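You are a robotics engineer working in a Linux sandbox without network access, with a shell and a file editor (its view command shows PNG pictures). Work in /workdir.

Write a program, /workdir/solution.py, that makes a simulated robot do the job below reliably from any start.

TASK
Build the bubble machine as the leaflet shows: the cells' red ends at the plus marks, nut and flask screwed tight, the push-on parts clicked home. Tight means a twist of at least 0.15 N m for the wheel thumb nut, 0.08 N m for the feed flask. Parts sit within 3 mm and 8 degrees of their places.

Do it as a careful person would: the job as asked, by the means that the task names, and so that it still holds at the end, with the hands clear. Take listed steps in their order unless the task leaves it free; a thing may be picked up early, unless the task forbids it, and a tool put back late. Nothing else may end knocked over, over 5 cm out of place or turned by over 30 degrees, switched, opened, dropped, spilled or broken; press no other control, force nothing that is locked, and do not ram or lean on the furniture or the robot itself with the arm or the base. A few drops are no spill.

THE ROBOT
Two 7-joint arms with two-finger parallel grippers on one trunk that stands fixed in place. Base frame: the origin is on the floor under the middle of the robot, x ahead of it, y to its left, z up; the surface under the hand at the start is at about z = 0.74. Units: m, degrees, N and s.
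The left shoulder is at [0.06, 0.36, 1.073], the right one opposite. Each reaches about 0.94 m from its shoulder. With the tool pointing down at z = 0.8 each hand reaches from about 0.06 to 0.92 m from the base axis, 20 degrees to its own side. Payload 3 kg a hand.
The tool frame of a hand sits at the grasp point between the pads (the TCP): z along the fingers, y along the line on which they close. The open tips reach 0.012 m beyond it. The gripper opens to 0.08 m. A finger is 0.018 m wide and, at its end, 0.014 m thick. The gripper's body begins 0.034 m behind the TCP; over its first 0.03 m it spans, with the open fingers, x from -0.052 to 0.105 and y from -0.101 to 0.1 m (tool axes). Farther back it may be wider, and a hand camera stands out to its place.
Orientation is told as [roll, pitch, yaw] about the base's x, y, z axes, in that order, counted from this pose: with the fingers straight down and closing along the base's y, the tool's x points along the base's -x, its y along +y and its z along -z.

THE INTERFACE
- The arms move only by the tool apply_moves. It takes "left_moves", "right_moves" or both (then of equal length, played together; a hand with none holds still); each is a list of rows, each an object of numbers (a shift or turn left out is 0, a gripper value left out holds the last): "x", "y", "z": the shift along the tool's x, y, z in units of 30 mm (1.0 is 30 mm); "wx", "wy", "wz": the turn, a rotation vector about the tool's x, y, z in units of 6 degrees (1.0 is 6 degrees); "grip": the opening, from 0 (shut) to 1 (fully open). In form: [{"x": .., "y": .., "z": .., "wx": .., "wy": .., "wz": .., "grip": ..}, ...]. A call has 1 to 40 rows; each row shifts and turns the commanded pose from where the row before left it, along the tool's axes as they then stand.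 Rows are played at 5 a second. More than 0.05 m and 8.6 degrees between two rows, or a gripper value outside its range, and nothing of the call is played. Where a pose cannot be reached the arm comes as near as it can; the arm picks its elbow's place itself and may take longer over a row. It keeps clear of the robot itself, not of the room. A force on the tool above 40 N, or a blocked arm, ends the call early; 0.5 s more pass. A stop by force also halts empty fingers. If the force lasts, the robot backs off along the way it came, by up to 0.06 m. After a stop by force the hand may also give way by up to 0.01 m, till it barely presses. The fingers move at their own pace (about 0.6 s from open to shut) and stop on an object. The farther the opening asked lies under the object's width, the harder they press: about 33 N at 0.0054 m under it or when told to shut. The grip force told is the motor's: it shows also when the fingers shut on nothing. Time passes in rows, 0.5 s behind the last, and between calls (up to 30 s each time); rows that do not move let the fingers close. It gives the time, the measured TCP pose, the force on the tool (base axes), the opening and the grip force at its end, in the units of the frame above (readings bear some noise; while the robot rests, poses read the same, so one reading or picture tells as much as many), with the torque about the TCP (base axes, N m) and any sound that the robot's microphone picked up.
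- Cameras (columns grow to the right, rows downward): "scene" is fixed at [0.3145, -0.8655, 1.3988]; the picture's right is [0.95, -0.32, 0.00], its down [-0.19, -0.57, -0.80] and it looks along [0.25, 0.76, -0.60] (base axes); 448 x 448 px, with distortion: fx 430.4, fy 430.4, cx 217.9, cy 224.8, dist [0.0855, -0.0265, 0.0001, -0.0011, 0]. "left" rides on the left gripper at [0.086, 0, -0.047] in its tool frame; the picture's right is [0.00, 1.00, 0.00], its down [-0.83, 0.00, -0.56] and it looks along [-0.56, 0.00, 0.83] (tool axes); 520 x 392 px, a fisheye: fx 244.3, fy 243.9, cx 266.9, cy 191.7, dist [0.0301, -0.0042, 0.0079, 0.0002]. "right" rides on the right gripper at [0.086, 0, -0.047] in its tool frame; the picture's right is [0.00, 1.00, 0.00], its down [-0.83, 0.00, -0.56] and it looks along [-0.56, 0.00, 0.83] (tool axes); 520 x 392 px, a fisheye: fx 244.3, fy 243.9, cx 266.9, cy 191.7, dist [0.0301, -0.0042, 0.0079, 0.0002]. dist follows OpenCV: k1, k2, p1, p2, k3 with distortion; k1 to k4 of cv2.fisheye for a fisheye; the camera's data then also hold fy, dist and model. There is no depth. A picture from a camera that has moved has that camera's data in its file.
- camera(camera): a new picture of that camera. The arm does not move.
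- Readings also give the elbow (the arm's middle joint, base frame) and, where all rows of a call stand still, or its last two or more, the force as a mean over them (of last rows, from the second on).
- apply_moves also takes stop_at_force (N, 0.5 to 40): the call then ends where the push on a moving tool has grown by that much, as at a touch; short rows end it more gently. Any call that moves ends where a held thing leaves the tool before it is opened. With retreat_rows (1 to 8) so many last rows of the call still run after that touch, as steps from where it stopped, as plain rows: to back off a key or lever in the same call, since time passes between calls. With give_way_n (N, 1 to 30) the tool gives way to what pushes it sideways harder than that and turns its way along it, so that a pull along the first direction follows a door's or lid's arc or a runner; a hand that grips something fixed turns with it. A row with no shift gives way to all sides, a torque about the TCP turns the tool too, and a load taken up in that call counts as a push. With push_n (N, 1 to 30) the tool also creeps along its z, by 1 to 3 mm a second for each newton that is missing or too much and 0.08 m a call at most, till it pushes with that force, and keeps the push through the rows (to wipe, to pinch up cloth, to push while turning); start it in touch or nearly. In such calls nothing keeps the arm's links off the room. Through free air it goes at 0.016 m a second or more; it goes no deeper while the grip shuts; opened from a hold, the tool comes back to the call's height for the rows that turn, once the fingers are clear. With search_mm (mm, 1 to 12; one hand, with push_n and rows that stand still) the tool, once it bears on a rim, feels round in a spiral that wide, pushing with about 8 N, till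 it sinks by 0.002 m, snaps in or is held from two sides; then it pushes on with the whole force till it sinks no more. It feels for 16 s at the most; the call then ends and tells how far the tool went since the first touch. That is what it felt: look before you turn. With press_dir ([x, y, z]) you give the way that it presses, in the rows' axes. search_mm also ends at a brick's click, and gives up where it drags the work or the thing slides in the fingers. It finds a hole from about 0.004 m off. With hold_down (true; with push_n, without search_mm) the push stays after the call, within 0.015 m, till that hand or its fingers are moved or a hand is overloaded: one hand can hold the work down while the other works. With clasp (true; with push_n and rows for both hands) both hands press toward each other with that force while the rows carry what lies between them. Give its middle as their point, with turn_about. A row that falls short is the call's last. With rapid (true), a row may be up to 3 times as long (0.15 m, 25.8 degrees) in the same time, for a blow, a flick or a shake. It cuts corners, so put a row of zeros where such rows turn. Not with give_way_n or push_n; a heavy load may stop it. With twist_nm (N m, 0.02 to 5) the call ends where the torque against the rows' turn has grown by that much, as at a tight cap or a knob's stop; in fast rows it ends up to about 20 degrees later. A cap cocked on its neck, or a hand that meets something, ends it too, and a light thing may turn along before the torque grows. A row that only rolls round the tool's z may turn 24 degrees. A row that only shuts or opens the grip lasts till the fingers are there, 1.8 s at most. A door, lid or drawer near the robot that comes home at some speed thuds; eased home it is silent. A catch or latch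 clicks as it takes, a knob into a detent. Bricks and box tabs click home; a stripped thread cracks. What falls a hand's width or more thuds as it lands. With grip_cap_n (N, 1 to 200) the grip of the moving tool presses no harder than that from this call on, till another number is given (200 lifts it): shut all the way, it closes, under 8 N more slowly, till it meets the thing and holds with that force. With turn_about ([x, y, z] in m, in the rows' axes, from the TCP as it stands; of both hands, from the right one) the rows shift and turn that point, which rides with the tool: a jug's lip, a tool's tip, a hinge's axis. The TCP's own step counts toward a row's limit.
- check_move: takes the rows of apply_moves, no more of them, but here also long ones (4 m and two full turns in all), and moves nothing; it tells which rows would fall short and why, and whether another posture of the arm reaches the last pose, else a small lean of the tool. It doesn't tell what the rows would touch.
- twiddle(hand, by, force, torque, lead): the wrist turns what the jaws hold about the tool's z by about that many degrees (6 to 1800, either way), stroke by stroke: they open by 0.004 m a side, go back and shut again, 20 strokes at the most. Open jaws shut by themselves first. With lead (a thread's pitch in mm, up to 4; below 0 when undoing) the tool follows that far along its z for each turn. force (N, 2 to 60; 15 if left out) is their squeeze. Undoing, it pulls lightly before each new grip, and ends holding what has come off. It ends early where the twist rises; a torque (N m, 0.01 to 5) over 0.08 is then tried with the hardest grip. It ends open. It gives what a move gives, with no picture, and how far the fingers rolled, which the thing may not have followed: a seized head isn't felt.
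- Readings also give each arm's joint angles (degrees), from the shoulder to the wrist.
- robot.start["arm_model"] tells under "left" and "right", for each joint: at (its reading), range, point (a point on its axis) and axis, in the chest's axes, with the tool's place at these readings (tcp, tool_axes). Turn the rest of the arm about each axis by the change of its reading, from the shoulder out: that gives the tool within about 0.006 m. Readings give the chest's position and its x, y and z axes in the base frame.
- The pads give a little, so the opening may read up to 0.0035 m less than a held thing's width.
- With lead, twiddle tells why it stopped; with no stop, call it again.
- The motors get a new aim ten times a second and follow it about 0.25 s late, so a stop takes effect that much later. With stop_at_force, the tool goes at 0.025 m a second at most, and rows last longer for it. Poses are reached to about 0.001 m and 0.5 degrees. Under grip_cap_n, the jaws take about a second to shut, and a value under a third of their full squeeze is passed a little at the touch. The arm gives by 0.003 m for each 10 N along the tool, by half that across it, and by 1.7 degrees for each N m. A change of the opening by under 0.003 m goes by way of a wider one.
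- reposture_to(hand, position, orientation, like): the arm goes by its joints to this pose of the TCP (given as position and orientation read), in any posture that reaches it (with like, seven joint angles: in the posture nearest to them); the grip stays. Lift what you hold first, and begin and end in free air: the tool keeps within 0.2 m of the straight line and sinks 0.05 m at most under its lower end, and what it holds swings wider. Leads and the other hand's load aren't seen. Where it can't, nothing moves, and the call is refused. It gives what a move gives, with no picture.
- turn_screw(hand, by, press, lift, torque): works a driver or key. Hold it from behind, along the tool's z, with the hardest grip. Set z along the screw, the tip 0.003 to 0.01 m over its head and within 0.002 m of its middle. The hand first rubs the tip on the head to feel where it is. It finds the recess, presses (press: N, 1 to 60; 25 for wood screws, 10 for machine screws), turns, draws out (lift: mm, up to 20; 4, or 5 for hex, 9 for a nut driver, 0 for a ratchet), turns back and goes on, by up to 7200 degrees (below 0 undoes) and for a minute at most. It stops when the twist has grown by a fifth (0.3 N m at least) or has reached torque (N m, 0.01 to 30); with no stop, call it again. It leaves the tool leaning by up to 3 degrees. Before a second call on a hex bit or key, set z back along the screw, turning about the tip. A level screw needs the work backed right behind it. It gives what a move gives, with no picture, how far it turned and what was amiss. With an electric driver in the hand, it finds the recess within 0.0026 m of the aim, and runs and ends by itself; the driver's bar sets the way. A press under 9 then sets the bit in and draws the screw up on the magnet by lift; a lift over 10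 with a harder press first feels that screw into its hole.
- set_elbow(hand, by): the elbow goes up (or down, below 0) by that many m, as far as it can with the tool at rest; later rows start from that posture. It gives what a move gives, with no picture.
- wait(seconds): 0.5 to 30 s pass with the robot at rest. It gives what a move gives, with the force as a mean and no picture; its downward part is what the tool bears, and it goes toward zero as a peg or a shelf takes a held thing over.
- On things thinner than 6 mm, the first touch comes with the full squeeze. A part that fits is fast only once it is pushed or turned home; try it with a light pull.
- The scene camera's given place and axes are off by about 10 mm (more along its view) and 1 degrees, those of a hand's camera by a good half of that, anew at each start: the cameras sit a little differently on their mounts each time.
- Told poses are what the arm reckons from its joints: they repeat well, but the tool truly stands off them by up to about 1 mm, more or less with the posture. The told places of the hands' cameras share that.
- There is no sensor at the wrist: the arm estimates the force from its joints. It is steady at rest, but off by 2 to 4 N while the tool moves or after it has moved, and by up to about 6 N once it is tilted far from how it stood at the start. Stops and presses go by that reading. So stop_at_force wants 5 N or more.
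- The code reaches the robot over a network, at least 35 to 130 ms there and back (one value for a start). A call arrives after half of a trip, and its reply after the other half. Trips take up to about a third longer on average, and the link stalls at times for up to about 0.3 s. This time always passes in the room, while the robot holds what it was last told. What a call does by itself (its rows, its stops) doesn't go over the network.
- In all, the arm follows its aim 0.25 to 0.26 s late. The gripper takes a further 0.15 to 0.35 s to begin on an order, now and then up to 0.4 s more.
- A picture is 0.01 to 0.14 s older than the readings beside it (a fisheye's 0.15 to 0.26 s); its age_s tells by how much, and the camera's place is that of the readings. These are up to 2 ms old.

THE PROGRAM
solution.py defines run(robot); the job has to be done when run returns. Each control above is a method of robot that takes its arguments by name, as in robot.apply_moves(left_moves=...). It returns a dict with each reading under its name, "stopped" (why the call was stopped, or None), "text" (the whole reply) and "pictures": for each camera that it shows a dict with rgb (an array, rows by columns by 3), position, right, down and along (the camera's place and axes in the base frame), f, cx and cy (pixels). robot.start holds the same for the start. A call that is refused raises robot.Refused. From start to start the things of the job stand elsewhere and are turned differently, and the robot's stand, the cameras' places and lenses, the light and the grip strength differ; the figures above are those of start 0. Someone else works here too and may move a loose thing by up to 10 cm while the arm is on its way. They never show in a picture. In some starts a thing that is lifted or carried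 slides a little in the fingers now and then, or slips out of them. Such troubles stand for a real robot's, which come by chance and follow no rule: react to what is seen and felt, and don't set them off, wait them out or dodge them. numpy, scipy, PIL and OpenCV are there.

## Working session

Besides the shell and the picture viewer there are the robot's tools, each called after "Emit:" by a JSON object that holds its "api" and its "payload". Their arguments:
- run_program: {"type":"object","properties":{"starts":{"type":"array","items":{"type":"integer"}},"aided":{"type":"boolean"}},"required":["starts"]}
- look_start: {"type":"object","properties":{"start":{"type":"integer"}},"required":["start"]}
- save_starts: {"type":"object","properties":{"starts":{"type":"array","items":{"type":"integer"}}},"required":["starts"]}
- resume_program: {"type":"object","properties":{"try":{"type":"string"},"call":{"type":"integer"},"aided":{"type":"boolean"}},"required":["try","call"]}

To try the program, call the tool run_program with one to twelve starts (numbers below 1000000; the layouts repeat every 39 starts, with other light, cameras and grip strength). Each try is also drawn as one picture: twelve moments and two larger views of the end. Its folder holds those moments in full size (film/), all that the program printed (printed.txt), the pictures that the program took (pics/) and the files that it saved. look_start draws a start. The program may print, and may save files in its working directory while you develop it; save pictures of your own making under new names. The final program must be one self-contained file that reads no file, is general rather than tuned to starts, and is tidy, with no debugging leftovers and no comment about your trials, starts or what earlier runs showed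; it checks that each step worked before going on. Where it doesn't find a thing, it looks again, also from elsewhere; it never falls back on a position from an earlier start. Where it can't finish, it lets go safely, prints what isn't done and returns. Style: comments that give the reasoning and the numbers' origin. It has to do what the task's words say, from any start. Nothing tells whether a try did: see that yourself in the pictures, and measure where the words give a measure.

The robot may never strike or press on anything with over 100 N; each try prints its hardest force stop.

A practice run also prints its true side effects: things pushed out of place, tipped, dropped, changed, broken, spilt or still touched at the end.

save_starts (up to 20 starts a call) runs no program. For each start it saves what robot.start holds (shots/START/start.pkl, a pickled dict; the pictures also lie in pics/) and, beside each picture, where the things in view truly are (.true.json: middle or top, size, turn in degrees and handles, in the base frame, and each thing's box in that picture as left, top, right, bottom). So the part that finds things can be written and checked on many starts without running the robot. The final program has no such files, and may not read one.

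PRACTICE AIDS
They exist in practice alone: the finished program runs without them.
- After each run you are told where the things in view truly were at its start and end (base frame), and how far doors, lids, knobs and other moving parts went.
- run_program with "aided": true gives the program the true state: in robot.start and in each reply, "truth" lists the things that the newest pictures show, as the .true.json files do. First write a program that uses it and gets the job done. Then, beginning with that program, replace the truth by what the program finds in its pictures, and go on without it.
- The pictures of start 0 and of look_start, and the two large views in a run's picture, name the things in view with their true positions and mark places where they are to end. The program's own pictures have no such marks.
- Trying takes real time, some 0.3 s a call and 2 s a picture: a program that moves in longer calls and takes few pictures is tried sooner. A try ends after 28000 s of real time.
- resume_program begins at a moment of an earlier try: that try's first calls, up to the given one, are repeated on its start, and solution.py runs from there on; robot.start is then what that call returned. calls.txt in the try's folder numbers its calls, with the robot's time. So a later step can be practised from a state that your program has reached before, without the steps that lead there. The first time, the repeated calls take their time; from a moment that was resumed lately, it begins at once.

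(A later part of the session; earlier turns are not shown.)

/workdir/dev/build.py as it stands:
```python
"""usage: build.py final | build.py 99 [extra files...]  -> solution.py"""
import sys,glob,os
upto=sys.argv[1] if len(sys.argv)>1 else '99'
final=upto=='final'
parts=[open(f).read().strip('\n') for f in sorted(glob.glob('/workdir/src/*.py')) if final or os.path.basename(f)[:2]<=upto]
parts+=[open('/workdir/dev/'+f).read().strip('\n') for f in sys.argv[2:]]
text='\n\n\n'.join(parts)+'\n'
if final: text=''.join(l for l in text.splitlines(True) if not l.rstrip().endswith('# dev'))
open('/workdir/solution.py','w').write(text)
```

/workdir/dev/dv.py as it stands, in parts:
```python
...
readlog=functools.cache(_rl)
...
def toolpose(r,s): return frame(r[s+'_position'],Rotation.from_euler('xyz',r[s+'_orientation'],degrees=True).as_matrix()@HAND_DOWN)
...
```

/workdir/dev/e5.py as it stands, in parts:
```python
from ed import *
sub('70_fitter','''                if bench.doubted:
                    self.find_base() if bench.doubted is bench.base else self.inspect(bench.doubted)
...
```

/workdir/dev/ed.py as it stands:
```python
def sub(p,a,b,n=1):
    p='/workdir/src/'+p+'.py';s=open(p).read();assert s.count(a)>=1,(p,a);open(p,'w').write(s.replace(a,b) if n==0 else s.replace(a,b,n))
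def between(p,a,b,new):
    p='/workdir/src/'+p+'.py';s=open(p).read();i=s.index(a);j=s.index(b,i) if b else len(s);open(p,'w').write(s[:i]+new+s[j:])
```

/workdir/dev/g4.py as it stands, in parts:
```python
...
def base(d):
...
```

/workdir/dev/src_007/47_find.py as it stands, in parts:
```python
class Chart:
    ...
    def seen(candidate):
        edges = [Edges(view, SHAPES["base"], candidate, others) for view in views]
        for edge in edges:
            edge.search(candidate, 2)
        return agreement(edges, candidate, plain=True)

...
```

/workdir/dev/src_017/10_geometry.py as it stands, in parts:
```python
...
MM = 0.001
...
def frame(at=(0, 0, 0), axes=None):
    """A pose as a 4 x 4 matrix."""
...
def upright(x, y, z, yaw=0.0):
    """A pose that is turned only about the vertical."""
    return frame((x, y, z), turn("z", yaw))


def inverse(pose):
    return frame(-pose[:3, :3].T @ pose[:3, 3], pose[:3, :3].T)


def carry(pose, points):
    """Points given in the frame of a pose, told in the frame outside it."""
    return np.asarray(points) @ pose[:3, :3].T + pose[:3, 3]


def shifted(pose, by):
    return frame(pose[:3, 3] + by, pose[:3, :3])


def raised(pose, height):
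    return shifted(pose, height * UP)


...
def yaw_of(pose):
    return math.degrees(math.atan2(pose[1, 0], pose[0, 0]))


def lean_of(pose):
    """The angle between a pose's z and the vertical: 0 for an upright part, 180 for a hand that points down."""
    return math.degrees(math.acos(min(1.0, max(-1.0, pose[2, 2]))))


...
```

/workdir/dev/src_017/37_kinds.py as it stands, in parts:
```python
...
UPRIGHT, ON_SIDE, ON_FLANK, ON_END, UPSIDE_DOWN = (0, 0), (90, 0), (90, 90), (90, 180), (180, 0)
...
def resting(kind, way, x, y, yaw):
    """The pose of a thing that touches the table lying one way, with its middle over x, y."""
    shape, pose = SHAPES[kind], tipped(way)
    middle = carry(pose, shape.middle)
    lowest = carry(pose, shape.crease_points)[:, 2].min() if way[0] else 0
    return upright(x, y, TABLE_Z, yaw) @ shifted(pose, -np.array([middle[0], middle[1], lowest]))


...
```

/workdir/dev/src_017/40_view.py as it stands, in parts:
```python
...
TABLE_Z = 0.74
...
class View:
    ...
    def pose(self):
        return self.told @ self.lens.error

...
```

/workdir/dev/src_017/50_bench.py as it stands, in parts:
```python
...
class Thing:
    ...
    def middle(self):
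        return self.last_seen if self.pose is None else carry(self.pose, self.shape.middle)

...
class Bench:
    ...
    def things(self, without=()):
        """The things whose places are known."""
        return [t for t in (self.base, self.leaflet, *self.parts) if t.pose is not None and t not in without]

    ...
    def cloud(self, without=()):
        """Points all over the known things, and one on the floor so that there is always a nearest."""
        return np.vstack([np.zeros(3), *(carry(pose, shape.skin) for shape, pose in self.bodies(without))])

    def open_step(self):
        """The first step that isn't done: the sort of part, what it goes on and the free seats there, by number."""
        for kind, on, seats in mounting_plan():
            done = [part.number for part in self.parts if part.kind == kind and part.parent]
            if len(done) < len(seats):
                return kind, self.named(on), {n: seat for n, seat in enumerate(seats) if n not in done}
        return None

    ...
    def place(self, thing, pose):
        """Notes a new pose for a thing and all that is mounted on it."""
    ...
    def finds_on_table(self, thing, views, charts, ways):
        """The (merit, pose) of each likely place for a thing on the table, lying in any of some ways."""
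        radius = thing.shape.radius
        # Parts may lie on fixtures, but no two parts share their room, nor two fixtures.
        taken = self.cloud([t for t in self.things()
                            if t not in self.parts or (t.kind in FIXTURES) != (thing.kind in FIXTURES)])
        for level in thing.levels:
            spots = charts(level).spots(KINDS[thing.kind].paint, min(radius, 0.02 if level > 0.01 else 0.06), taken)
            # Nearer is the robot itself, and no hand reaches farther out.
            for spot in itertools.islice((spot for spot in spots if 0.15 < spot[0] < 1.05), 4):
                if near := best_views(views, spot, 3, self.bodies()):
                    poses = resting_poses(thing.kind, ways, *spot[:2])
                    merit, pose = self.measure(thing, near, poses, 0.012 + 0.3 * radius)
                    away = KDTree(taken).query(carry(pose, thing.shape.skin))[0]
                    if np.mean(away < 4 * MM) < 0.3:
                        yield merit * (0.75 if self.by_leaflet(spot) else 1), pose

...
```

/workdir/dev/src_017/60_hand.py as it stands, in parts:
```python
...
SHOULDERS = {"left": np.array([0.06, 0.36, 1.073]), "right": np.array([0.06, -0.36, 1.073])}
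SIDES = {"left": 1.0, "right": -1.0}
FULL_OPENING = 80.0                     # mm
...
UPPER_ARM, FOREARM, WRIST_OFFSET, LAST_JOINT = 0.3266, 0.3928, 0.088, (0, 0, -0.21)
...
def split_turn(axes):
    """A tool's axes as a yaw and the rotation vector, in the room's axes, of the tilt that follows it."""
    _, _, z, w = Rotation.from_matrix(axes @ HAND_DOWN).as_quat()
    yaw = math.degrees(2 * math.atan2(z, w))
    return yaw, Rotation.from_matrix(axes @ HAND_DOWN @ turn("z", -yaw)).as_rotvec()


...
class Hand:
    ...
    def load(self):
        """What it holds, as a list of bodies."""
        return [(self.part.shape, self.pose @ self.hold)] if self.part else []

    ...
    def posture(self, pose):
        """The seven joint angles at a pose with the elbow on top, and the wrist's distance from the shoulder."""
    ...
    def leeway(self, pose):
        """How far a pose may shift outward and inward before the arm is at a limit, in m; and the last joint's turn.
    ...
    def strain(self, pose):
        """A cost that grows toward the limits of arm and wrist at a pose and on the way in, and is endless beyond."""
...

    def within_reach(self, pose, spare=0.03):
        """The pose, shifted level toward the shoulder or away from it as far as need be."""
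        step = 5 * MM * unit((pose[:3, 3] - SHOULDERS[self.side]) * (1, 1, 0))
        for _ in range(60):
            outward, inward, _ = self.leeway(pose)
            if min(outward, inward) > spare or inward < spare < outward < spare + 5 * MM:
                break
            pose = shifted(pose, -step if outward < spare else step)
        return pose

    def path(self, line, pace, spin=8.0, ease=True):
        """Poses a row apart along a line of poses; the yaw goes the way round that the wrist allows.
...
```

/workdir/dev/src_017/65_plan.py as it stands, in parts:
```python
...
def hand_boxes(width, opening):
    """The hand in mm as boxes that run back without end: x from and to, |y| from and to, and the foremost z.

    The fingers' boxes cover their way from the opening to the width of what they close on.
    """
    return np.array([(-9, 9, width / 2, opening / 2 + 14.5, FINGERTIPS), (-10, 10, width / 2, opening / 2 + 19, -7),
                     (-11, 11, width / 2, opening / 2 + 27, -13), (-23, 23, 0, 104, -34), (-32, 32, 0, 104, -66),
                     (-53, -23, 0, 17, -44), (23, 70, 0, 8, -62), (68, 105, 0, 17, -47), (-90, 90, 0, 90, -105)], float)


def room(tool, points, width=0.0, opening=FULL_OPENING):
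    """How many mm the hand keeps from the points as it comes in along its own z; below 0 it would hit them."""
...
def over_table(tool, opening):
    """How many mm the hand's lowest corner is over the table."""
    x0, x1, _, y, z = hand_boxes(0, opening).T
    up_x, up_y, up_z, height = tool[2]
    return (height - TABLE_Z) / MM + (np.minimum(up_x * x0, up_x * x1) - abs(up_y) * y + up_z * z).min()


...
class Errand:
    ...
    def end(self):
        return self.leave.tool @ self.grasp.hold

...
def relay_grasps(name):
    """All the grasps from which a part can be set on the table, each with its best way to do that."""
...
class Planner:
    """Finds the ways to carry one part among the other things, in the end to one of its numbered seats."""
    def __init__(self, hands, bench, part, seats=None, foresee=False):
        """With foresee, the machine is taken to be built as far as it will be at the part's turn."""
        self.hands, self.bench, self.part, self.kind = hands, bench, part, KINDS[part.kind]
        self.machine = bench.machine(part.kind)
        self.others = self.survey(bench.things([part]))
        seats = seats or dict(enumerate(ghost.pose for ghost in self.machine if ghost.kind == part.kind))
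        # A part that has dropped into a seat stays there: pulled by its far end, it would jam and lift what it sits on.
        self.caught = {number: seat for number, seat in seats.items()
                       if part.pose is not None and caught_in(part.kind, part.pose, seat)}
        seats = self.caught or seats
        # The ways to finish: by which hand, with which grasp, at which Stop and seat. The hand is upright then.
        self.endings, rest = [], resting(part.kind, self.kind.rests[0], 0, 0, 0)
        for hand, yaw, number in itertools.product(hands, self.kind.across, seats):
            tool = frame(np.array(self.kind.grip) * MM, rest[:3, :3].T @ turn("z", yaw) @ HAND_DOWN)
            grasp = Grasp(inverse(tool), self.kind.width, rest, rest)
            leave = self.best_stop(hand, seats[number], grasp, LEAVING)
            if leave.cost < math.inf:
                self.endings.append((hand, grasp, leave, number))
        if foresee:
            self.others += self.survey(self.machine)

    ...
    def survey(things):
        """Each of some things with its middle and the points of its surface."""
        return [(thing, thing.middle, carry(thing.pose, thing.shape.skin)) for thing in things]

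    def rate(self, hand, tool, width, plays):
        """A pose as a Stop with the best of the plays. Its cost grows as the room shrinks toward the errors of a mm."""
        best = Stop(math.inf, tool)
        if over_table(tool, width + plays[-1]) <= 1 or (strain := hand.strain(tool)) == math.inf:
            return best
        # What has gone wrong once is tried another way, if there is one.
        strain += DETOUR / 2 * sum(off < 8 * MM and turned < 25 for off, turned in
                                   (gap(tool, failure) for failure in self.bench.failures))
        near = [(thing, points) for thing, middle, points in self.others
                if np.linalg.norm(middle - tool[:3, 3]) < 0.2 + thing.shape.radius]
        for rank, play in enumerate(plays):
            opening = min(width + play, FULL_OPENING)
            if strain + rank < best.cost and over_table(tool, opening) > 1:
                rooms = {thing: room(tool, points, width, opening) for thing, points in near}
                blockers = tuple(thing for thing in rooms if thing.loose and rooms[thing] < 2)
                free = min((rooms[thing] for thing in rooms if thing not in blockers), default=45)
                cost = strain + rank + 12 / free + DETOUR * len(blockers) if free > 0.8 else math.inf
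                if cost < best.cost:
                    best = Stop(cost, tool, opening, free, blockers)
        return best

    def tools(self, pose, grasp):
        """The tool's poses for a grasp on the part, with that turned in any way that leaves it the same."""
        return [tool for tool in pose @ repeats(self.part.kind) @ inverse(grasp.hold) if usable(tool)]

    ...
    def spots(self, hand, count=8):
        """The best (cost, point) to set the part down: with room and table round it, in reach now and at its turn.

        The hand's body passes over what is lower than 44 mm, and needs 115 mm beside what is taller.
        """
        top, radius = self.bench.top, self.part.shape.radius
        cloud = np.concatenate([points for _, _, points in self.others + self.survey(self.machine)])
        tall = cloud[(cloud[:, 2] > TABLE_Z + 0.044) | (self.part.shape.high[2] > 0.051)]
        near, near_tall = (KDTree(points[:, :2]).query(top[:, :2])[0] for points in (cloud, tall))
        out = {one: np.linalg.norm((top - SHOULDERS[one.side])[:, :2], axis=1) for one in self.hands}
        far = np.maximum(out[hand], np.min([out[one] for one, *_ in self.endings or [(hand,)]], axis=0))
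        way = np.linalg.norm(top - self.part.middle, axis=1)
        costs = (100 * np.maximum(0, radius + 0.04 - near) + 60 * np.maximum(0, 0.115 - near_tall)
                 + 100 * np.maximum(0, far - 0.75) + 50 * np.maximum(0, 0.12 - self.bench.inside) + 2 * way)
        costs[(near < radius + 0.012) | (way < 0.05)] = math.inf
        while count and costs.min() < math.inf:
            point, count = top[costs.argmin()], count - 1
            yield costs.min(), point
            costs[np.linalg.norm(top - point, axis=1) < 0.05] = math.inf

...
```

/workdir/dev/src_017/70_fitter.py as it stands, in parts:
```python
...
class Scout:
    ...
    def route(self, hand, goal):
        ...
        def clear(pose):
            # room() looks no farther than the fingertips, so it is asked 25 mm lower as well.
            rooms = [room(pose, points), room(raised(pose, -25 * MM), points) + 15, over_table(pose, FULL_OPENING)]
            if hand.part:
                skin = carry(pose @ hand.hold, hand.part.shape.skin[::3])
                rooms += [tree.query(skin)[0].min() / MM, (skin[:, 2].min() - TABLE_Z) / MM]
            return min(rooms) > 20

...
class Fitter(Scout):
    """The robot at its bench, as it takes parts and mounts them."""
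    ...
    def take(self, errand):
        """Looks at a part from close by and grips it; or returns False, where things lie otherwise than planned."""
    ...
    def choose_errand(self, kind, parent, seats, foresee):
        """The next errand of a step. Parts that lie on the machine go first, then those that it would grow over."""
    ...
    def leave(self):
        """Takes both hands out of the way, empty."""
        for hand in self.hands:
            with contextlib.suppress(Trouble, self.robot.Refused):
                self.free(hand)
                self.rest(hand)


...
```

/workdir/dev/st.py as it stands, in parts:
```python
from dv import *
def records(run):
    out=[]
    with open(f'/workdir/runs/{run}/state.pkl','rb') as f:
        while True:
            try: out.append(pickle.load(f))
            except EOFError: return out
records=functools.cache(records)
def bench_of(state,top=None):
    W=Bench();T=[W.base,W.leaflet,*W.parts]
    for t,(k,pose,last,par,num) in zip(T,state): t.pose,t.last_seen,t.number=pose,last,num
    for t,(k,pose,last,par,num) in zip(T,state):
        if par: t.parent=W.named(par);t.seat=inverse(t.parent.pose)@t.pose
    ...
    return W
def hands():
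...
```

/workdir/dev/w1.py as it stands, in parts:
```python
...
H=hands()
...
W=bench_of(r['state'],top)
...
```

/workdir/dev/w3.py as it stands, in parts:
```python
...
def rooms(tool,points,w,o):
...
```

```bash
cd /workdir/dev && cat > /tmp/e3.py <<'EOF'
from ed import *
sub('65_plan','''    The fingers' boxes cover their way from the opening to the width of what they close on.
    """''','''    The fingers' boxes cover their way from the opening to the width of what they close on. Then come the body, its
    plug, the camera on its stalk, the flange and the last joint.
    """''')
sub('65_plan','''(68, 105, 0, 17, -47), (-90, 90, 0, 90, -105)], float)''','''(68, 105, 0, 17, -47), (-48, 48, 0, 48, -103),
                     (-90, 90, 0, 90, -150)], float)''')
sub('60_hand','''    def within_reach(self''','''    def wrist_room(self, pose, points):
        """How many mm the wrist keeps from some points and from the table, as the hand comes in to a pose.

        It lies beside the last joint, toward the forearm: a drum of 60 mm radius with round ends, 180 mm long.
        """
        wrist = pose @ upright(*LAST_JOINT, SIDES[self.side] * self.posture(pose)[0][6]) @ frame((WRIST_OFFSET, 0, 0))
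        x, y, z = carry(inverse(wrist), np.vstack([points, (*wrist[:2, 3], TABLE_Z)])).T / MM
        return np.sqrt(x ** 2 + np.maximum(abs(y) - 30, 0) ** 2 + np.maximum(z, 0) ** 2).min() - 60

    def within_reach(self''')
sub('65_plan','''                if np.linalg.norm(middle - tool[:3, 3]) < 0.2 + thing.shape.radius]
''','''                if np.linalg.norm(middle - tool[:3, 3]) < 0.2 + thing.shape.radius]
        wrist = min(45, hand.wrist_room(tool, self.summits))
''')
sub('65_plan','''free = min((rooms[thing] for thing in rooms if thing not in blockers), default=45)''','''free = min([wrist, *(rooms[thing] for thing in rooms if thing not in blockers)])''')
between('65_plan','        self.others = self.survey(bench.things([part]))','        seats = seats or','''        self.others, self.summits = [], np.zeros((0, 3))
        self.heed(bench.things([part]))
''')
between('65_plan','            self.others += self.survey(self.machine)','    def rate(','''            self.heed(self.machine)

    def heed(self, things):
        """Notes some things as in the way: each with its middle and its surface, and their tops for the wrist."""
        for thing in things:
            points = carry(thing.pose, thing.shape.skin)
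            self.others.append((thing, thing.middle, points))
            self.summits = np.vstack([self.summits, points[points[:, 2] > points[:, 2].max() - 0.01]])

''')
sub('65_plan','''cloud = np.concatenate([points for _, _, points in self.others + self.survey(self.machine)])''','''cloud = np.concatenate([*(points for _, _, points in self.others),
                                *(carry(ghost.pose, ghost.shape.skin) for ghost in self.machine)])''')
sub('70_fitter','''            rooms = [room(pose, points), room(raised(pose, -25 * MM), points) + 15, over_table(pose, FULL_OPENING)]
''','''            rooms = [room(pose, points), room(raised(pose, -25 * MM), points) + 15, over_table(pose, FULL_OPENING),
                     hand.wrist_room(pose, points)]
''')
EOF
PYTHONPATH=/workdir/dev python /tmp/e3.py; grep -n "survey" ../src/65_plan.py; python w1.py | tail -5
```

```text
False []
  relays [('right', 7.6, 9.5, 30, np.float64(1.8), []), ('right', 12.8, 16.6, 15, np.float64(1.8), []), ('right', 13.2, 15.9, 15, np.float64(1.8), []), ('right', np.float64(13.9), 10.7, 15, np.float64(1.6), [])]
True []
  relays [('right', 14.7, 3.1, 30, np.float64(1.7), [])]
[('gearbox', array([730., 210., 786.])), ('flask', array([888., 135., 770.])), ('wand', array([871., -46., 747.])), ('wand', array([ 875., -161.,  747.])), ('arm', array([ 898., -297.,  748.]))]
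```

```bash
cd /workdir/dev && cat > /tmp/e4.py <<'EOF'
from ed import *
sub('65_plan','''        self.others, self.summits = [], np.zeros((0, 3))
        self.heed(bench.things([part]))
''','''        self.heed(bench.things([part]))
''')
between('65_plan','            self.heed(self.machine)','    def rate(','''            self.heed(bench.things([part]) + self.machine)

    def heed(self, things):
        """Notes the things that are in the way, each with its middle and the points of its surface."""
        self.others = [(thing, thing.middle, carry(thing.pose, thing.shape.skin)) for thing in things]
        self.cloud = np.concatenate([points for _, _, points in self.others])

''')
sub('65_plan','''cloud = np.concatenate([*(points for _, _, points in self.others),
                                *(carry(ghost.pose, ghost.shape.skin) for ghost in self.machine)])''','''cloud = np.concatenate([self.cloud, *(carry(ghost.pose, ghost.shape.skin) for ghost in self.machine)])''')
sub('65_plan','self.summits','self.cloud')
EOF
PYTHONPATH=/workdir/dev python /tmp/e4.py; time python w1.py | tail -5
cat > w4.py <<'EOF'
# wrist clearance at the poses really reached in earlier runs (true joint reading vs model)
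from st import *
H={h.side:h for h in hands()};out=[]
for run in sorted(os.path.basename(r) for r in glob.glob('/workdir/runs/01[156]_*')):
    if not os.path.exists(f'/workdir/runs/{run}/state.pkl'): continue
    R=[(n,r) for w,n,r in records(run) if w=='choose'];lg=readlog(run)
    if not R: continue
    for n,(name,kw,r) in enumerate(lg):
        if name!='apply_moves' or n<=R[0][0]: continue
        s='left' if 'left_moves' in kw else 'right';T=toolpose(r,s)
        if lean_of(T)>165: continue
        st=[x for m,x in R if m<=n][-1];W=bench_of(st['state'])
        q=H[s].posture(T)[0][6];out.append((round(H[s].wrist_room(T,W.cloud())),round(H[s].wrist_room(T,np.zeros((1,3)))),run,n,round(180-lean_of(T)),round(q),r[s+'_joint angles'][6]))
    readlog.cache_clear();records.cache_clear()
out.sort();print(len(out));[print(o) for o in out[:25]]
d=np.array([o[5]-o[6] for o in out]);print(np.percentile(abs(d),[50,90,99]))
EOF
time python w4.py
```

```text
False []
  relays [('right', 7.6, 9.5, 30, np.float64(1.8), []), ('right', 12.8, 16.6, 15, np.float64(1.8), []), ('right', 13.2, 15.9, 15, np.float64(1.8), []), ('right', np.float64(13.9), 10.7, 15, np.float64(1.6), [])]
True []
  relays [('right', 14.7, 3.1, 30, np.float64(1.7), [])]
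[('gearbox', array([730., 210., 786.])), ('flask', array([888., 135., 770.])), ('wand', array([871., -46., 747.])), ('wand', array([ 875., -161.,  747.])), ('arm', array([ 898., -297.,  748.]))]
774
(10, 162, '015_start98', 307, 60, -34, -36.2)
(12, 141, '015_start98', 305, 60, -32, -34.7)
(12, 141, '015_start98', 306, 60, -32, -34.7)
(34, 167, '015_start98', 302, 60, -33, -35.6)
(36, 136, '015_start93', 547, 15, -22, -23.4)
(36, 136, '015_start93', 548, 15, -22, -23.4)
(38, 96, '016_start104', 451, 38, -110, -115.5)
(38, 96, '016_start104', 452, 38, -110, -115.5)
(40, 97, '015_start104', 347, 38, -110, -109.7)
(40, 97, '015_start104', 348, 38, -110, -109.7)
(58, 120, '016_start104', 453, 38, -112, -115.9)
(60, 121, '015_start104', 349, 38, -111, -110.0)
(61, 162, '015_start93', 549, 15, -21, -23.2)
(62, 120, '015_start104', 1178, 57, -36, -43.5)
(62, 120, '015_start104', 1179, 57, -36, -43.4)
(64, 122, '015_start110', 243, 54, -44, -46.5)
(64, 122, '015_start110', 244, 54, -44, -46.5)
(67, 170, '015_start93', 546, 15, -22, -23.9)
(68, 147, '015_start110', 245, 54, -45, -47.0)
(72, 129, '016_start104', 450, 38, -103, -110.6)
(73, 129, '015_start104', 346, 38, -104, -104.4)
(74, 173, '015_start98', 957, 33, -112, -107.7)
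(74, 173, '015_start98', 958, 33, -112, -107.7)
(77, 180, '015_start93', 543, 15, -24, -25.4)
(79, 175, '016_start101', 337, 60, -19, -28.6)
[ 5.7   15.2   34.508]
real	0m9.052s
user	0m8.606s
sys	0m0.444s

real	0m5.648s
user	0m5.205s
sys	0m0.345s
```

```bash
cd /workdir/dev && cat > w5.py <<'EOF'
# whole-job planning without the robot: w5.py real|mix part nparts [count]
from st import *
import time,random
H=hands()
if not os.path.exists('firsts.pkl'):
    F={}
    for run in sorted(os.path.basename(r) for r in glob.glob('/workdir/runs/01[1-6]_*')):
        if os.path.exists(f'/workdir/runs/{run}/state.pkl'):
            R=[r for w,n,r in records(run) if w=='choose']
            if R and all(s[1] is not None for s in R[0]['state']): F[int(run.split('start')[1])%39]=(R[0]['state'],R[0]['top'])
            records.cache_clear()
    pickle.dump(F,open('firsts.pkl','wb'))
F=pickle.load(open('firsts.pkl','rb'))
def out(p): return min(np.linalg.norm((p-s)[:2]) for s in SHOULDERS.values())
def mixed(seed):
    rng=random.Random(seed);keys=sorted(F)
    far=sorted(keys,key=lambda k:-F[k][0][0][1][0,3])
    a=rng.choice(far[:10] if seed%2 else keys);b=rng.choice(keys)
    W=bench_of(*F[a]);B=bench_of(*F[b]);d=W.base.pose[:3,3]-B.base.pose[:3,3];d[2]=0
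    for p in W.parts: p.pose=None
    top=KDTree(W.top[:,:2])
    for p,q in zip(W.parts,B.parts):
        cloud=KDTree(W.cloud()[:,:2])
        for k in range(400):
            c=frame(q.middle);s=.01+k*.001
            pose=shifted(c@upright(0,0,0,rng.uniform(-180,180) if p.kind!='cover' else rng.uniform(-10,10))@inverse(c)@q.pose,d+(rng.gauss(0,s),rng.gauss(0,s),0))
            pose=raised(pose,TABLE_Z-carry(pose,p.shape.skin)[:,2].min())
            if p.kind=='cell': pose=resting('cell',ON_SIDE,*carry(pose,p.shape.middle)[:2],rng.uniform(-180,180))
            if p.kind=='flask': pose=upright(*pose[:2,3],TABLE_Z)
            m=carry(pose,p.shape.middle)
            if out(m)<.87 and top.query(m[:2])[0]<.012 and cloud.query(carry(pose,p.shape.skin)[:,:2])[0].min()>.015: break
        p.pose=pose
    return W,f'mix{seed}({a},{b})'
def job(W,name,verbose=False):
    f=Fitter.__new__(Fitter);f.hands,f.bench=H,W;tries=collections.Counter();log=[];t0=time.time();worst=45
    while step:=W.open_step():
        kind,parent,seats=step;tries[kind,len(seats)]+=1
        e=f.choose_errand(*step,foresee=kind in('gearbox','hub') and tries[kind,1]<6) if tries[kind,len(seats)]<=12 else None
        if e is None:
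            print('DEAD',name,kind,tries[kind,len(seats)],[((p.middle/MM).round(),(carry(inverse(W.base.pose),p.middle)/MM).round()[:2],round(out(p.middle),3)) for p in W.parts if p.kind==kind and p.loose],log,flush=True)
            pickle.dump((dev_state(W),(W.top,W.inside)),open(f'/tmp/dead_{name.split("(")[0]}.pkl','wb'));return
        worst=min(worst,e.take.room,e.leave.room)
        if verbose: print(e.part.kind,e.number,e.hand.side,round(e.take.cost,1),round(e.leave.cost,1),round(e.take.room,1),(e.part.middle/MM).round(),(e.end[:3,3]/MM).round())
        if e.number is None: e.part.pose=e.end@inverse(e.grasp.released)@e.grasp.rest;log.append(e.part.kind)
        else: e.part.parent,e.part.number=parent,e.number;W.place(e.part,e.end)
    print('ok',name,round(time.time()-t0),'room',round(worst,1),log,flush=True)
def dev_state(bench): return [(t.kind,t.pose,t.last_seen,None if t.parent is None else t.parent.kind,t.number) for t in (bench.base,bench.leaflet,*bench.parts)]
if __name__=='__main__':
    part,n=int(sys.argv[2]),int(sys.argv[3])
    if sys.argv[1]=='real':
        if part==0: print(sorted(F),'max out',sorted(round(out(p.middle),3) for k in F for p in bench_of(*F[k]).parts if p.loose)[-12:],'base x',sorted(round(F[k][0][0][1][0,3],3) for k in F)[-10:])
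        for k in sorted(F)[part::n]: job(bench_of(*F[k]),f'real{k}')
    else:
        for s in range(int(sys.argv[4]),int(sys.argv[5])):
            if (s//2)%n==part: job(*mixed(s))
EOF
python -c "import w5"; (nohup python w5.py real 0 2 > /tmp/w5_0.txt 2>&1 &); (nohup python w5.py real 1 2 > /tmp/w5_1.txt 2>&1 &); for i in $(seq 1 55); do sleep 10; pgrep -f w5.py >/dev/null || break; done; cat /tmp/w5_?.txt | cut -c1-300
```

```text
[0, 1, 2, 3, 4, 5, 6, 7, 8, 9, 10, 11, 12, 13, 14, 15, 16, 17, 18, 19, 20, 21, 22, 23, 24, 25, 26, 27, 28, 29, 30, 31, 32, 33, 34, 38] max out [np.float64(0.806), np.float64(0.806), np.float64(0.81), np.float64(0.81), np.float64(0.813), np.float64(0.814), np.float64(0.828), np.float64(0.839), np.flo
ok real0 40 room 2.9 ['gearbox', 'wand', 'arm', 'wick']
ok real2 16 room 2.9 ['cell', 'flask']
ok real4 19 room 2.6 ['gearbox', 'flask', 'wand']
ok real6 10 room 2.6 ['wand', 'arm']
ok real8 20 room 2.6 ['cell', 'arm']
ok real10 12 room 2.9 ['wand']
ok real12 16 room 2.9 ['wand', 'arm']
ok real14 33 room 2.6 ['cell', 'cell', 'flask', 'wand', 'arm']
ok real16 14 room 2.9 ['flask', 'duct']
ok real18 14 room 2.6 ['wand', 'arm']
ok real20 30 room 2.9 ['cell', 'wand', 'wand', 'arm']
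ok real22 35 room 2.6 ['cell', 'cell', 'flask', 'wand']
ok real24 48 room 2.9 ['cell', 'cell', 'wick', 'wand', 'wand']
ok real26 26 room 2.9 ['cell', 'gearbox', 'flask', 'wand', 'wand', 'arm', 'dish', 'wick']
ok real28 14 room 2.6 ['duct', 'wand']
ok real30 28 room 2.6 ['cell', 'cell', 'arm', 'fan', 'duct']
ok real32 22 room 2.5 ['dish', 'motor']
ok real34 18 room 2.6 ['wand', 'wand', 'arm']
ok real1 42 room 2.9 ['gearbox', 'wand', 'wand', 'arm', 'wick', 'wand']
ok real3 18 room 2.9 ['cover', 'wand']
ok real5 18 room 2.9 ['flask', 'wand']
ok real7 20 room 2.9 ['flask', 'arm']
ok real9 21 room 1.4 ['cell']
ok real11 23 room 2.9 ['cell', 'flask', 'arm']
ok real13 17 room 2.6 ['cell', 'wand', 'flask']
ok real15 24 room 2.6 ['gearbox', 'flask', 'arm']
ok real17 23 room 2.9 ['cell', 'wand', 'arm']
ok real19 18 room 2.9 ['cell', 'wand', 'arm']
ok real21 51 room 2.9 ['cell', 'duct', 'cell', 'wand']
ok real23 42 room 2.9 ['cell', 'wick', 'flask', 'wand', 'wand', 'arm']
ok real25 17 room 2.6 ['wick', 'wand', 'arm']
ok real27 13 room 2.9 ['arm']
ok real29 17 room 2.9 ['cell', 'arm', 'wick', 'wand']
ok real31 16 room 2.6 ['cell', 'cell', 'wand']
ok real33 16 room 2.9 ['cell', 'wand', 'arm']
ok real38 29 room 2.6 ['cell', 'cell', 'wand', 'arm', 'motor', 'wick']
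```

```bash
cd /workdir/dev && head -1 /tmp/w5_0.txt | sed 's/np.float64//g' | cut -c130-; (nohup python w5.py mix 0 2 0 200 > /tmp/w5_0.txt 2>&1 &); (nohup python w5.py mix 1 2 0 200 > /tmp/w5_1.txt 2>&1 &); sleep 570; cat /tmp/w5_?.txt | sed 's/np.float64//g; s/array//g' | cut -c1-300
```

```text
, 38] max out [(0.806), (0.806), (0.81), (0.81), (0.813), (0.814), (0.828), (0.839), (0.84), (0.858), (0.867), (0.869)] base x [(0.609), (0.613), (0.613), (0.62), (0.62), (0.62), (0.622), (0.631), (0.644), (0.735)]
ok mix0(24,26) 27 room 2.9 ['motor', 'cell', 'wand', 'wand', 'wand']
ok mix1(18,4) 42 room 2.6 ['dish', 'flask', 'wand', 'arm', 'duct']
ok mix4(15,19) 10 room 2.9 ['wand']
ok mix5(25,16) 9 room 2.6 ['wand']
ok mix8(14,23) 15 room 2.6 ['wand', 'wand']
ok mix9(14,23) 20 room 2.6 ['cell', 'arm']
ok mix12(30,17) 23 room 2.6 ['flask', 'arm', 'gearbox', 'wand']
ok mix13(30,18) 22 room 2.6 ['gearbox', 'cell', 'wand', 'arm', 'wand']
ok mix16(23,30) 23 room 2.9 ['gearbox', 'wand', 'arm']
ok mix17(22,26) 19 room 2.6 ['gearbox', 'wand', 'wand']
ok mix20(9,16) 24 room 2.9 ['dish', 'wand']
ok mix21(18,26) 19 room 2.6 ['cell', 'wand', 'wand']
ok mix24(24,11) 17 room 2.9 ['cell', 'arm', 'wand']
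ok mix25(15,0) 30 room 2.9 ['gearbox', 'flask', 'arm']
ok mix28(7,8) 18 room 2.9 ['arm', 'motor']
ok mix29(22,4) 32 room 2.6 ['cell', 'cell', 'wand', 'arm']
ok mix32(4,13) 11 room 2.6 ['wick']
ok mix33(25,10) 15 room 2.6 ['cell', 'wand', 'arm']
ok mix36(21,3) 14 room 2.9 ['cell', 'wand']
ok mix37(25,5) 19 room 2.6 ['cell', 'arm']
ok mix40(29,33) 30 room 2.9 ['gearbox', 'arm', 'wand']
ok mix41(15,21) 59 room 2.9 ['motor', 'duct', 'wand', 'arm']
ok mix44(26,33) 33 room 2.9 ['gearbox', 'hub', 'flask', 'wand', 'arm', 'motor', 'dish', 'duct', 'wand']
ok mix45(30,26) 12 room 2.6 ['cell', 'wand']
ok mix2(3,5) 18 room 2.9 ['cell', 'arm']
ok mix3(11,34) 28 room 2.9 ['cover', 'flask', 'wand', 'arm', 'wand']
ok mix6(5,31) 19 room 2.9 ['gearbox']
ok mix7(16,9) 24 room 2.9 ['dish', 'hub', 'wand', 'arm']
ok mix10(2,27) 11 room 2.9 ['wand']
ok mix11(14,38) 15 room 2.6 ['wand', 'arm']
ok mix14(6,33) 13 room 2.6 ['arm', 'motor']
ok mix15(11,0) 31 room 2.9 ['gearbox', 'flask', 'wand', 'arm']
ok mix18(11,7) 23 room 2.9 ['cell', 'gearbox', 'arm']
ok mix19(26,33) 35 room 2.9 ['cell', 'hub', 'flask', 'wand', 'arm', 'gearbox', 'gearbox', 'motor', 'dish', 'wick', 'wand']
ok mix22(8,15) 16 room 2.6 ['cell', 'arm']
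ok mix23(30,5) 33 room 2.5 ['cell', 'dish', 'wand', 'motor']
ok mix26(12,13) 32 room 2.6 ['duct', 'wick', 'arm']
ok mix27(14,17) 17 room 2.6 ['cell', 'arm', 'nut']
ok mix30(34,18) 16 room 2.6 ['wand', 'arm']
ok mix31(26,30) 30 room 2.9 ['cell', 'duct', 'gearbox', 'flask', 'wand', 'arm', 'fan', 'dish', 'hub']
ok mix34(33,22) 42 room 2.9 ['cell', 'cell', 'wand', 'arm']
ok mix35(22,21) 41 room 2.6 ['cell', 'wand']
DEAD mix38(26,27) wand 1 [(([ 919., -257.,  747.]), ([196., 180.]), (0.865))] ['dish', 'gearbox', 'flask', 'arm', 'duct', 'wick']
ok mix39(11,16) 24 room 2.9 ['wand', 'wand', 'flask']
ok mix42(7,1) 22 room 2.9 ['cell', 'wand', 'arm']
ok mix43(26,18) 30 room 2.9 ['cell', 'flask', 'wand', 'arm', 'gearbox', 'dish', 'wick', 'wand']
ok mix46(4,25) 10 room 2.6 ['arm']
```

```bash
cd /workdir/dev && cat > w6.py <<'EOF'
from st import *
H=hands();state,top=pickle.load(open(f'/tmp/dead_{sys.argv[1]}.pkl','rb'));W=bench_of(state,top)
kind=W.open_step()[0];p=[p for p in W.parts if p.kind==kind and p.loose][0];print(kind,p.middle.round(3),round(yaw_of(p.pose)),W.leaflet.pose[:3,3].round(3),W.base.pose[:3,3].round(3))
P=Planner(H,W,p);seen=set()
for g in relay_grasps(kind):
    for t in P.tools(p.pose,g):
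      for h in H:
        if over_table(t,g.width+8)>1 and h.leeway(t)[0]>-.01:
            k=(h.side,round(180-lean_of(t)),round(split_turn(t[:3,:3])[0]))
            if k in seen: continue
            seen.add(k)
            print(k,g.width,round(g.cost,1),'strain',round(h.strain(t),1),np.round(h.leeway(t),3),{th.kind:round(room(t,q,g.width,g.width+8)) for th,m,q in P.others if room(t,q,g.width,g.width+8)<5},'wrist',round(h.wrist_room(t,P.cloud)))
EOF
python w6.py mix38; cat /tmp/w5_?.txt | grep -c ^ok;  grep -h DEAD /tmp/w5_?.txt | sed 's/np.float64//g; s/array//g' | cut -c1-300
```

```text
wand [ 0.919 -0.257  0.747] -111 [ 0.98  -0.044  0.74 ] [ 0.735 -0.064  0.74 ]
('right', 30, -21) 14 3.3 strain inf [-1.0000e-03  9.6000e-02  9.1173e+01] {'base': -6} wrist 5
('right', 30, 159) 14 3.3 strain inf [-1.0000e-03  9.6000e-02  8.8827e+01] {} wrist 5
('right', 37, 159) 14 3.3 strain inf [6.0000e-03 6.9000e-02 7.4047e+01] {'base': -10} wrist 6
('right', 52, 159) 14 3.3 strain 2.0 [1.9000e-02 3.1000e-02 2.7961e+01] {'base': -34, 'hub': -19, 'dish': -3, 'gearbox': 3, 'wick': -24, 'wand': -11} wrist 28
('right', 45, 159) 14 3.4 strain 2.9 [1.4000e-02 4.9000e-02 5.2236e+01] {'base': -27, 'hub': -5, 'wick': -6, 'wand': -1} wrist 19
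('right', 22, -21) 67 8.2 strain inf [-1.0000e-02  1.0600e-01  8.2864e+01] {} wrist 25
('right', 22, 159) 67 8.2 strain inf [-1.0000e-02  1.0600e-01  9.7136e+01] {} wrist 25
('right', 22, 24) 34 8.3 strain inf [1.0000e-03 9.3000e-02 1.9565e+01] {} wrist 58
('right', 22, 204) 34 8.3 strain inf [1.00000e-03 9.30000e-02 1.60435e+02] {} wrist 58
('right', 45, 204) 34 8.4 strain inf [3.50000e-02 1.50000e-02 1.19633e+02] {} wrist 33
('right', 45, 219) 33 8.4 strain inf [2.10000e-02 4.80000e-02 1.34096e+02] {} wrist 70
('right', 22, 39) 33 8.4 strain inf [-0.004  0.11   0.729] {} wrist 75
('right', 22, 219) 33 8.4 strain inf [-4.00000e-03  1.10000e-01  1.79271e+02] {} wrist 75
('right', 60, 159) 14 8.8 strain 2.7 [1.5000e-02 2.1000e-02 1.5459e+01] {'base': -44, 'hub': -24, 'dish': -17, 'gearbox': -4, 'wick': -39, 'wand': -19} wrist 26
47
DEAD mix38(26,27) wand 1 [(([ 919., -257.,  747.]), ([196., 180.]), (0.865))] ['dish', 'gearbox', 'flask', 'arm', 'duct', 'wick']
```

```bash
cd /workdir && sleep 240; pkill -f w5.py; cat /tmp/w5_?.txt | grep -c ^ok;  grep -h DEAD /tmp/w5_?.txt | sed 's/np.float64//g; s/array//g' | cut -c1-300; python dev/build.py final && python dev/lint.py | grep -v shadows; python -c "import solution"; cp -r src dev/src_018; diff -r dev/src_017 src
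```

```text
67
DEAD mix38(26,27) wand 1 [(([ 919., -257.,  747.]), ([196., 180.]), (0.865))] ['dish', 'gearbox', 'flask', 'arm', 'duct', 'wick']
2447 lines
diff -r dev/src_017/60_hand.py src/60_hand.py
120a121,129
>     def wrist_room(self, pose, points):
>         """How many mm the wrist keeps from some points and from the table, as the hand comes in to a pose.
> 
>         It lies beside the last joint, toward the forearm: a drum of 60 mm radius with round ends, 180 mm long.
>         """
>         wrist = pose @ upright(*LAST_JOINT, SIDES[self.side] * self.posture(pose)[0][6]) @ frame((WRIST_OFFSET, 0, 0))
>         x, y, z = carry(inverse(wrist), np.vstack([points, (*wrist[:2, 3], TABLE_Z)])).T / MM
>         return np.sqrt(x ** 2 + np.maximum(abs(y) - 30, 0) ** 2 + np.maximum(z, 0) ** 2).min() - 60
> 
diff -r dev/src_017/65_plan.py src/65_plan.py
15c15,16
<     The fingers' boxes cover their way from the opening to the width of what they close on.
---
>     The fingers' boxes cover their way from the opening to the width of what they close on. Then come the body, its
>     plug, the camera on its stalk, the flange and the last joint.
19c20,21
<                      (-53, -23, 0, 17, -44), (23, 70, 0, 8, -62), (68, 105, 0, 17, -47), (-90, 90, 0, 90, -105)], float)
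---
>                      (-53, -23, 0, 17, -44), (23, 70, 0, 8, -62), (68, 105, 0, 17, -47), (-48, 48, 0, 48, -103),
>                      (-90, 90, 0, 90, -150)], float)
183c185
<         self.others = self.survey(bench.things([part]))
---
>         self.heed(bench.things([part]))
198c200
<             self.others += self.survey(self.machine)
---
>             self.heed(bench.things([part]) + self.machine)
200,203c202,205
<     @staticmethod
<     def survey(things):
<         """Each of some things with its middle and the points of its surface."""
<         return [(thing, thing.middle, carry(thing.pose, thing.shape.skin)) for thing in things]
---
>     def heed(self, things):
>         """Notes the things that are in the way, each with its middle and the points of its surface."""
>         self.others = [(thing, thing.middle, carry(thing.pose, thing.shape.skin)) for thing in things]
>         self.cloud = np.concatenate([points for _, _, points in self.others])
214a217
>         wrist = min(45, hand.wrist_room(tool, self.cloud))
220c223
<                 free = min((rooms[thing] for thing in rooms if thing not in blockers), default=45)
---
>                 free = min([wrist, *(rooms[thing] for thing in rooms if thing not in blockers)])
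247c250
<         cloud = np.concatenate([points for _, _, points in self.others + self.survey(self.machine)])
---
>         cloud = np.concatenate([self.cloud, *(carry(ghost.pose, ghost.shape.skin) for ghost in self.machine)])
diff -r dev/src_017/70_fitter.py src/70_fitter.py
34c34,35
<             rooms = [room(pose, points), room(raised(pose, -25 * MM), points) + 15, over_table(pose, FULL_OPENING)]
---
>             rooms = [room(pose, points), room(raised(pose, -25 * MM), points) + 15, over_table(pose, FULL_OPENING),
>                      hand.wrist_room(pose, points)]
```

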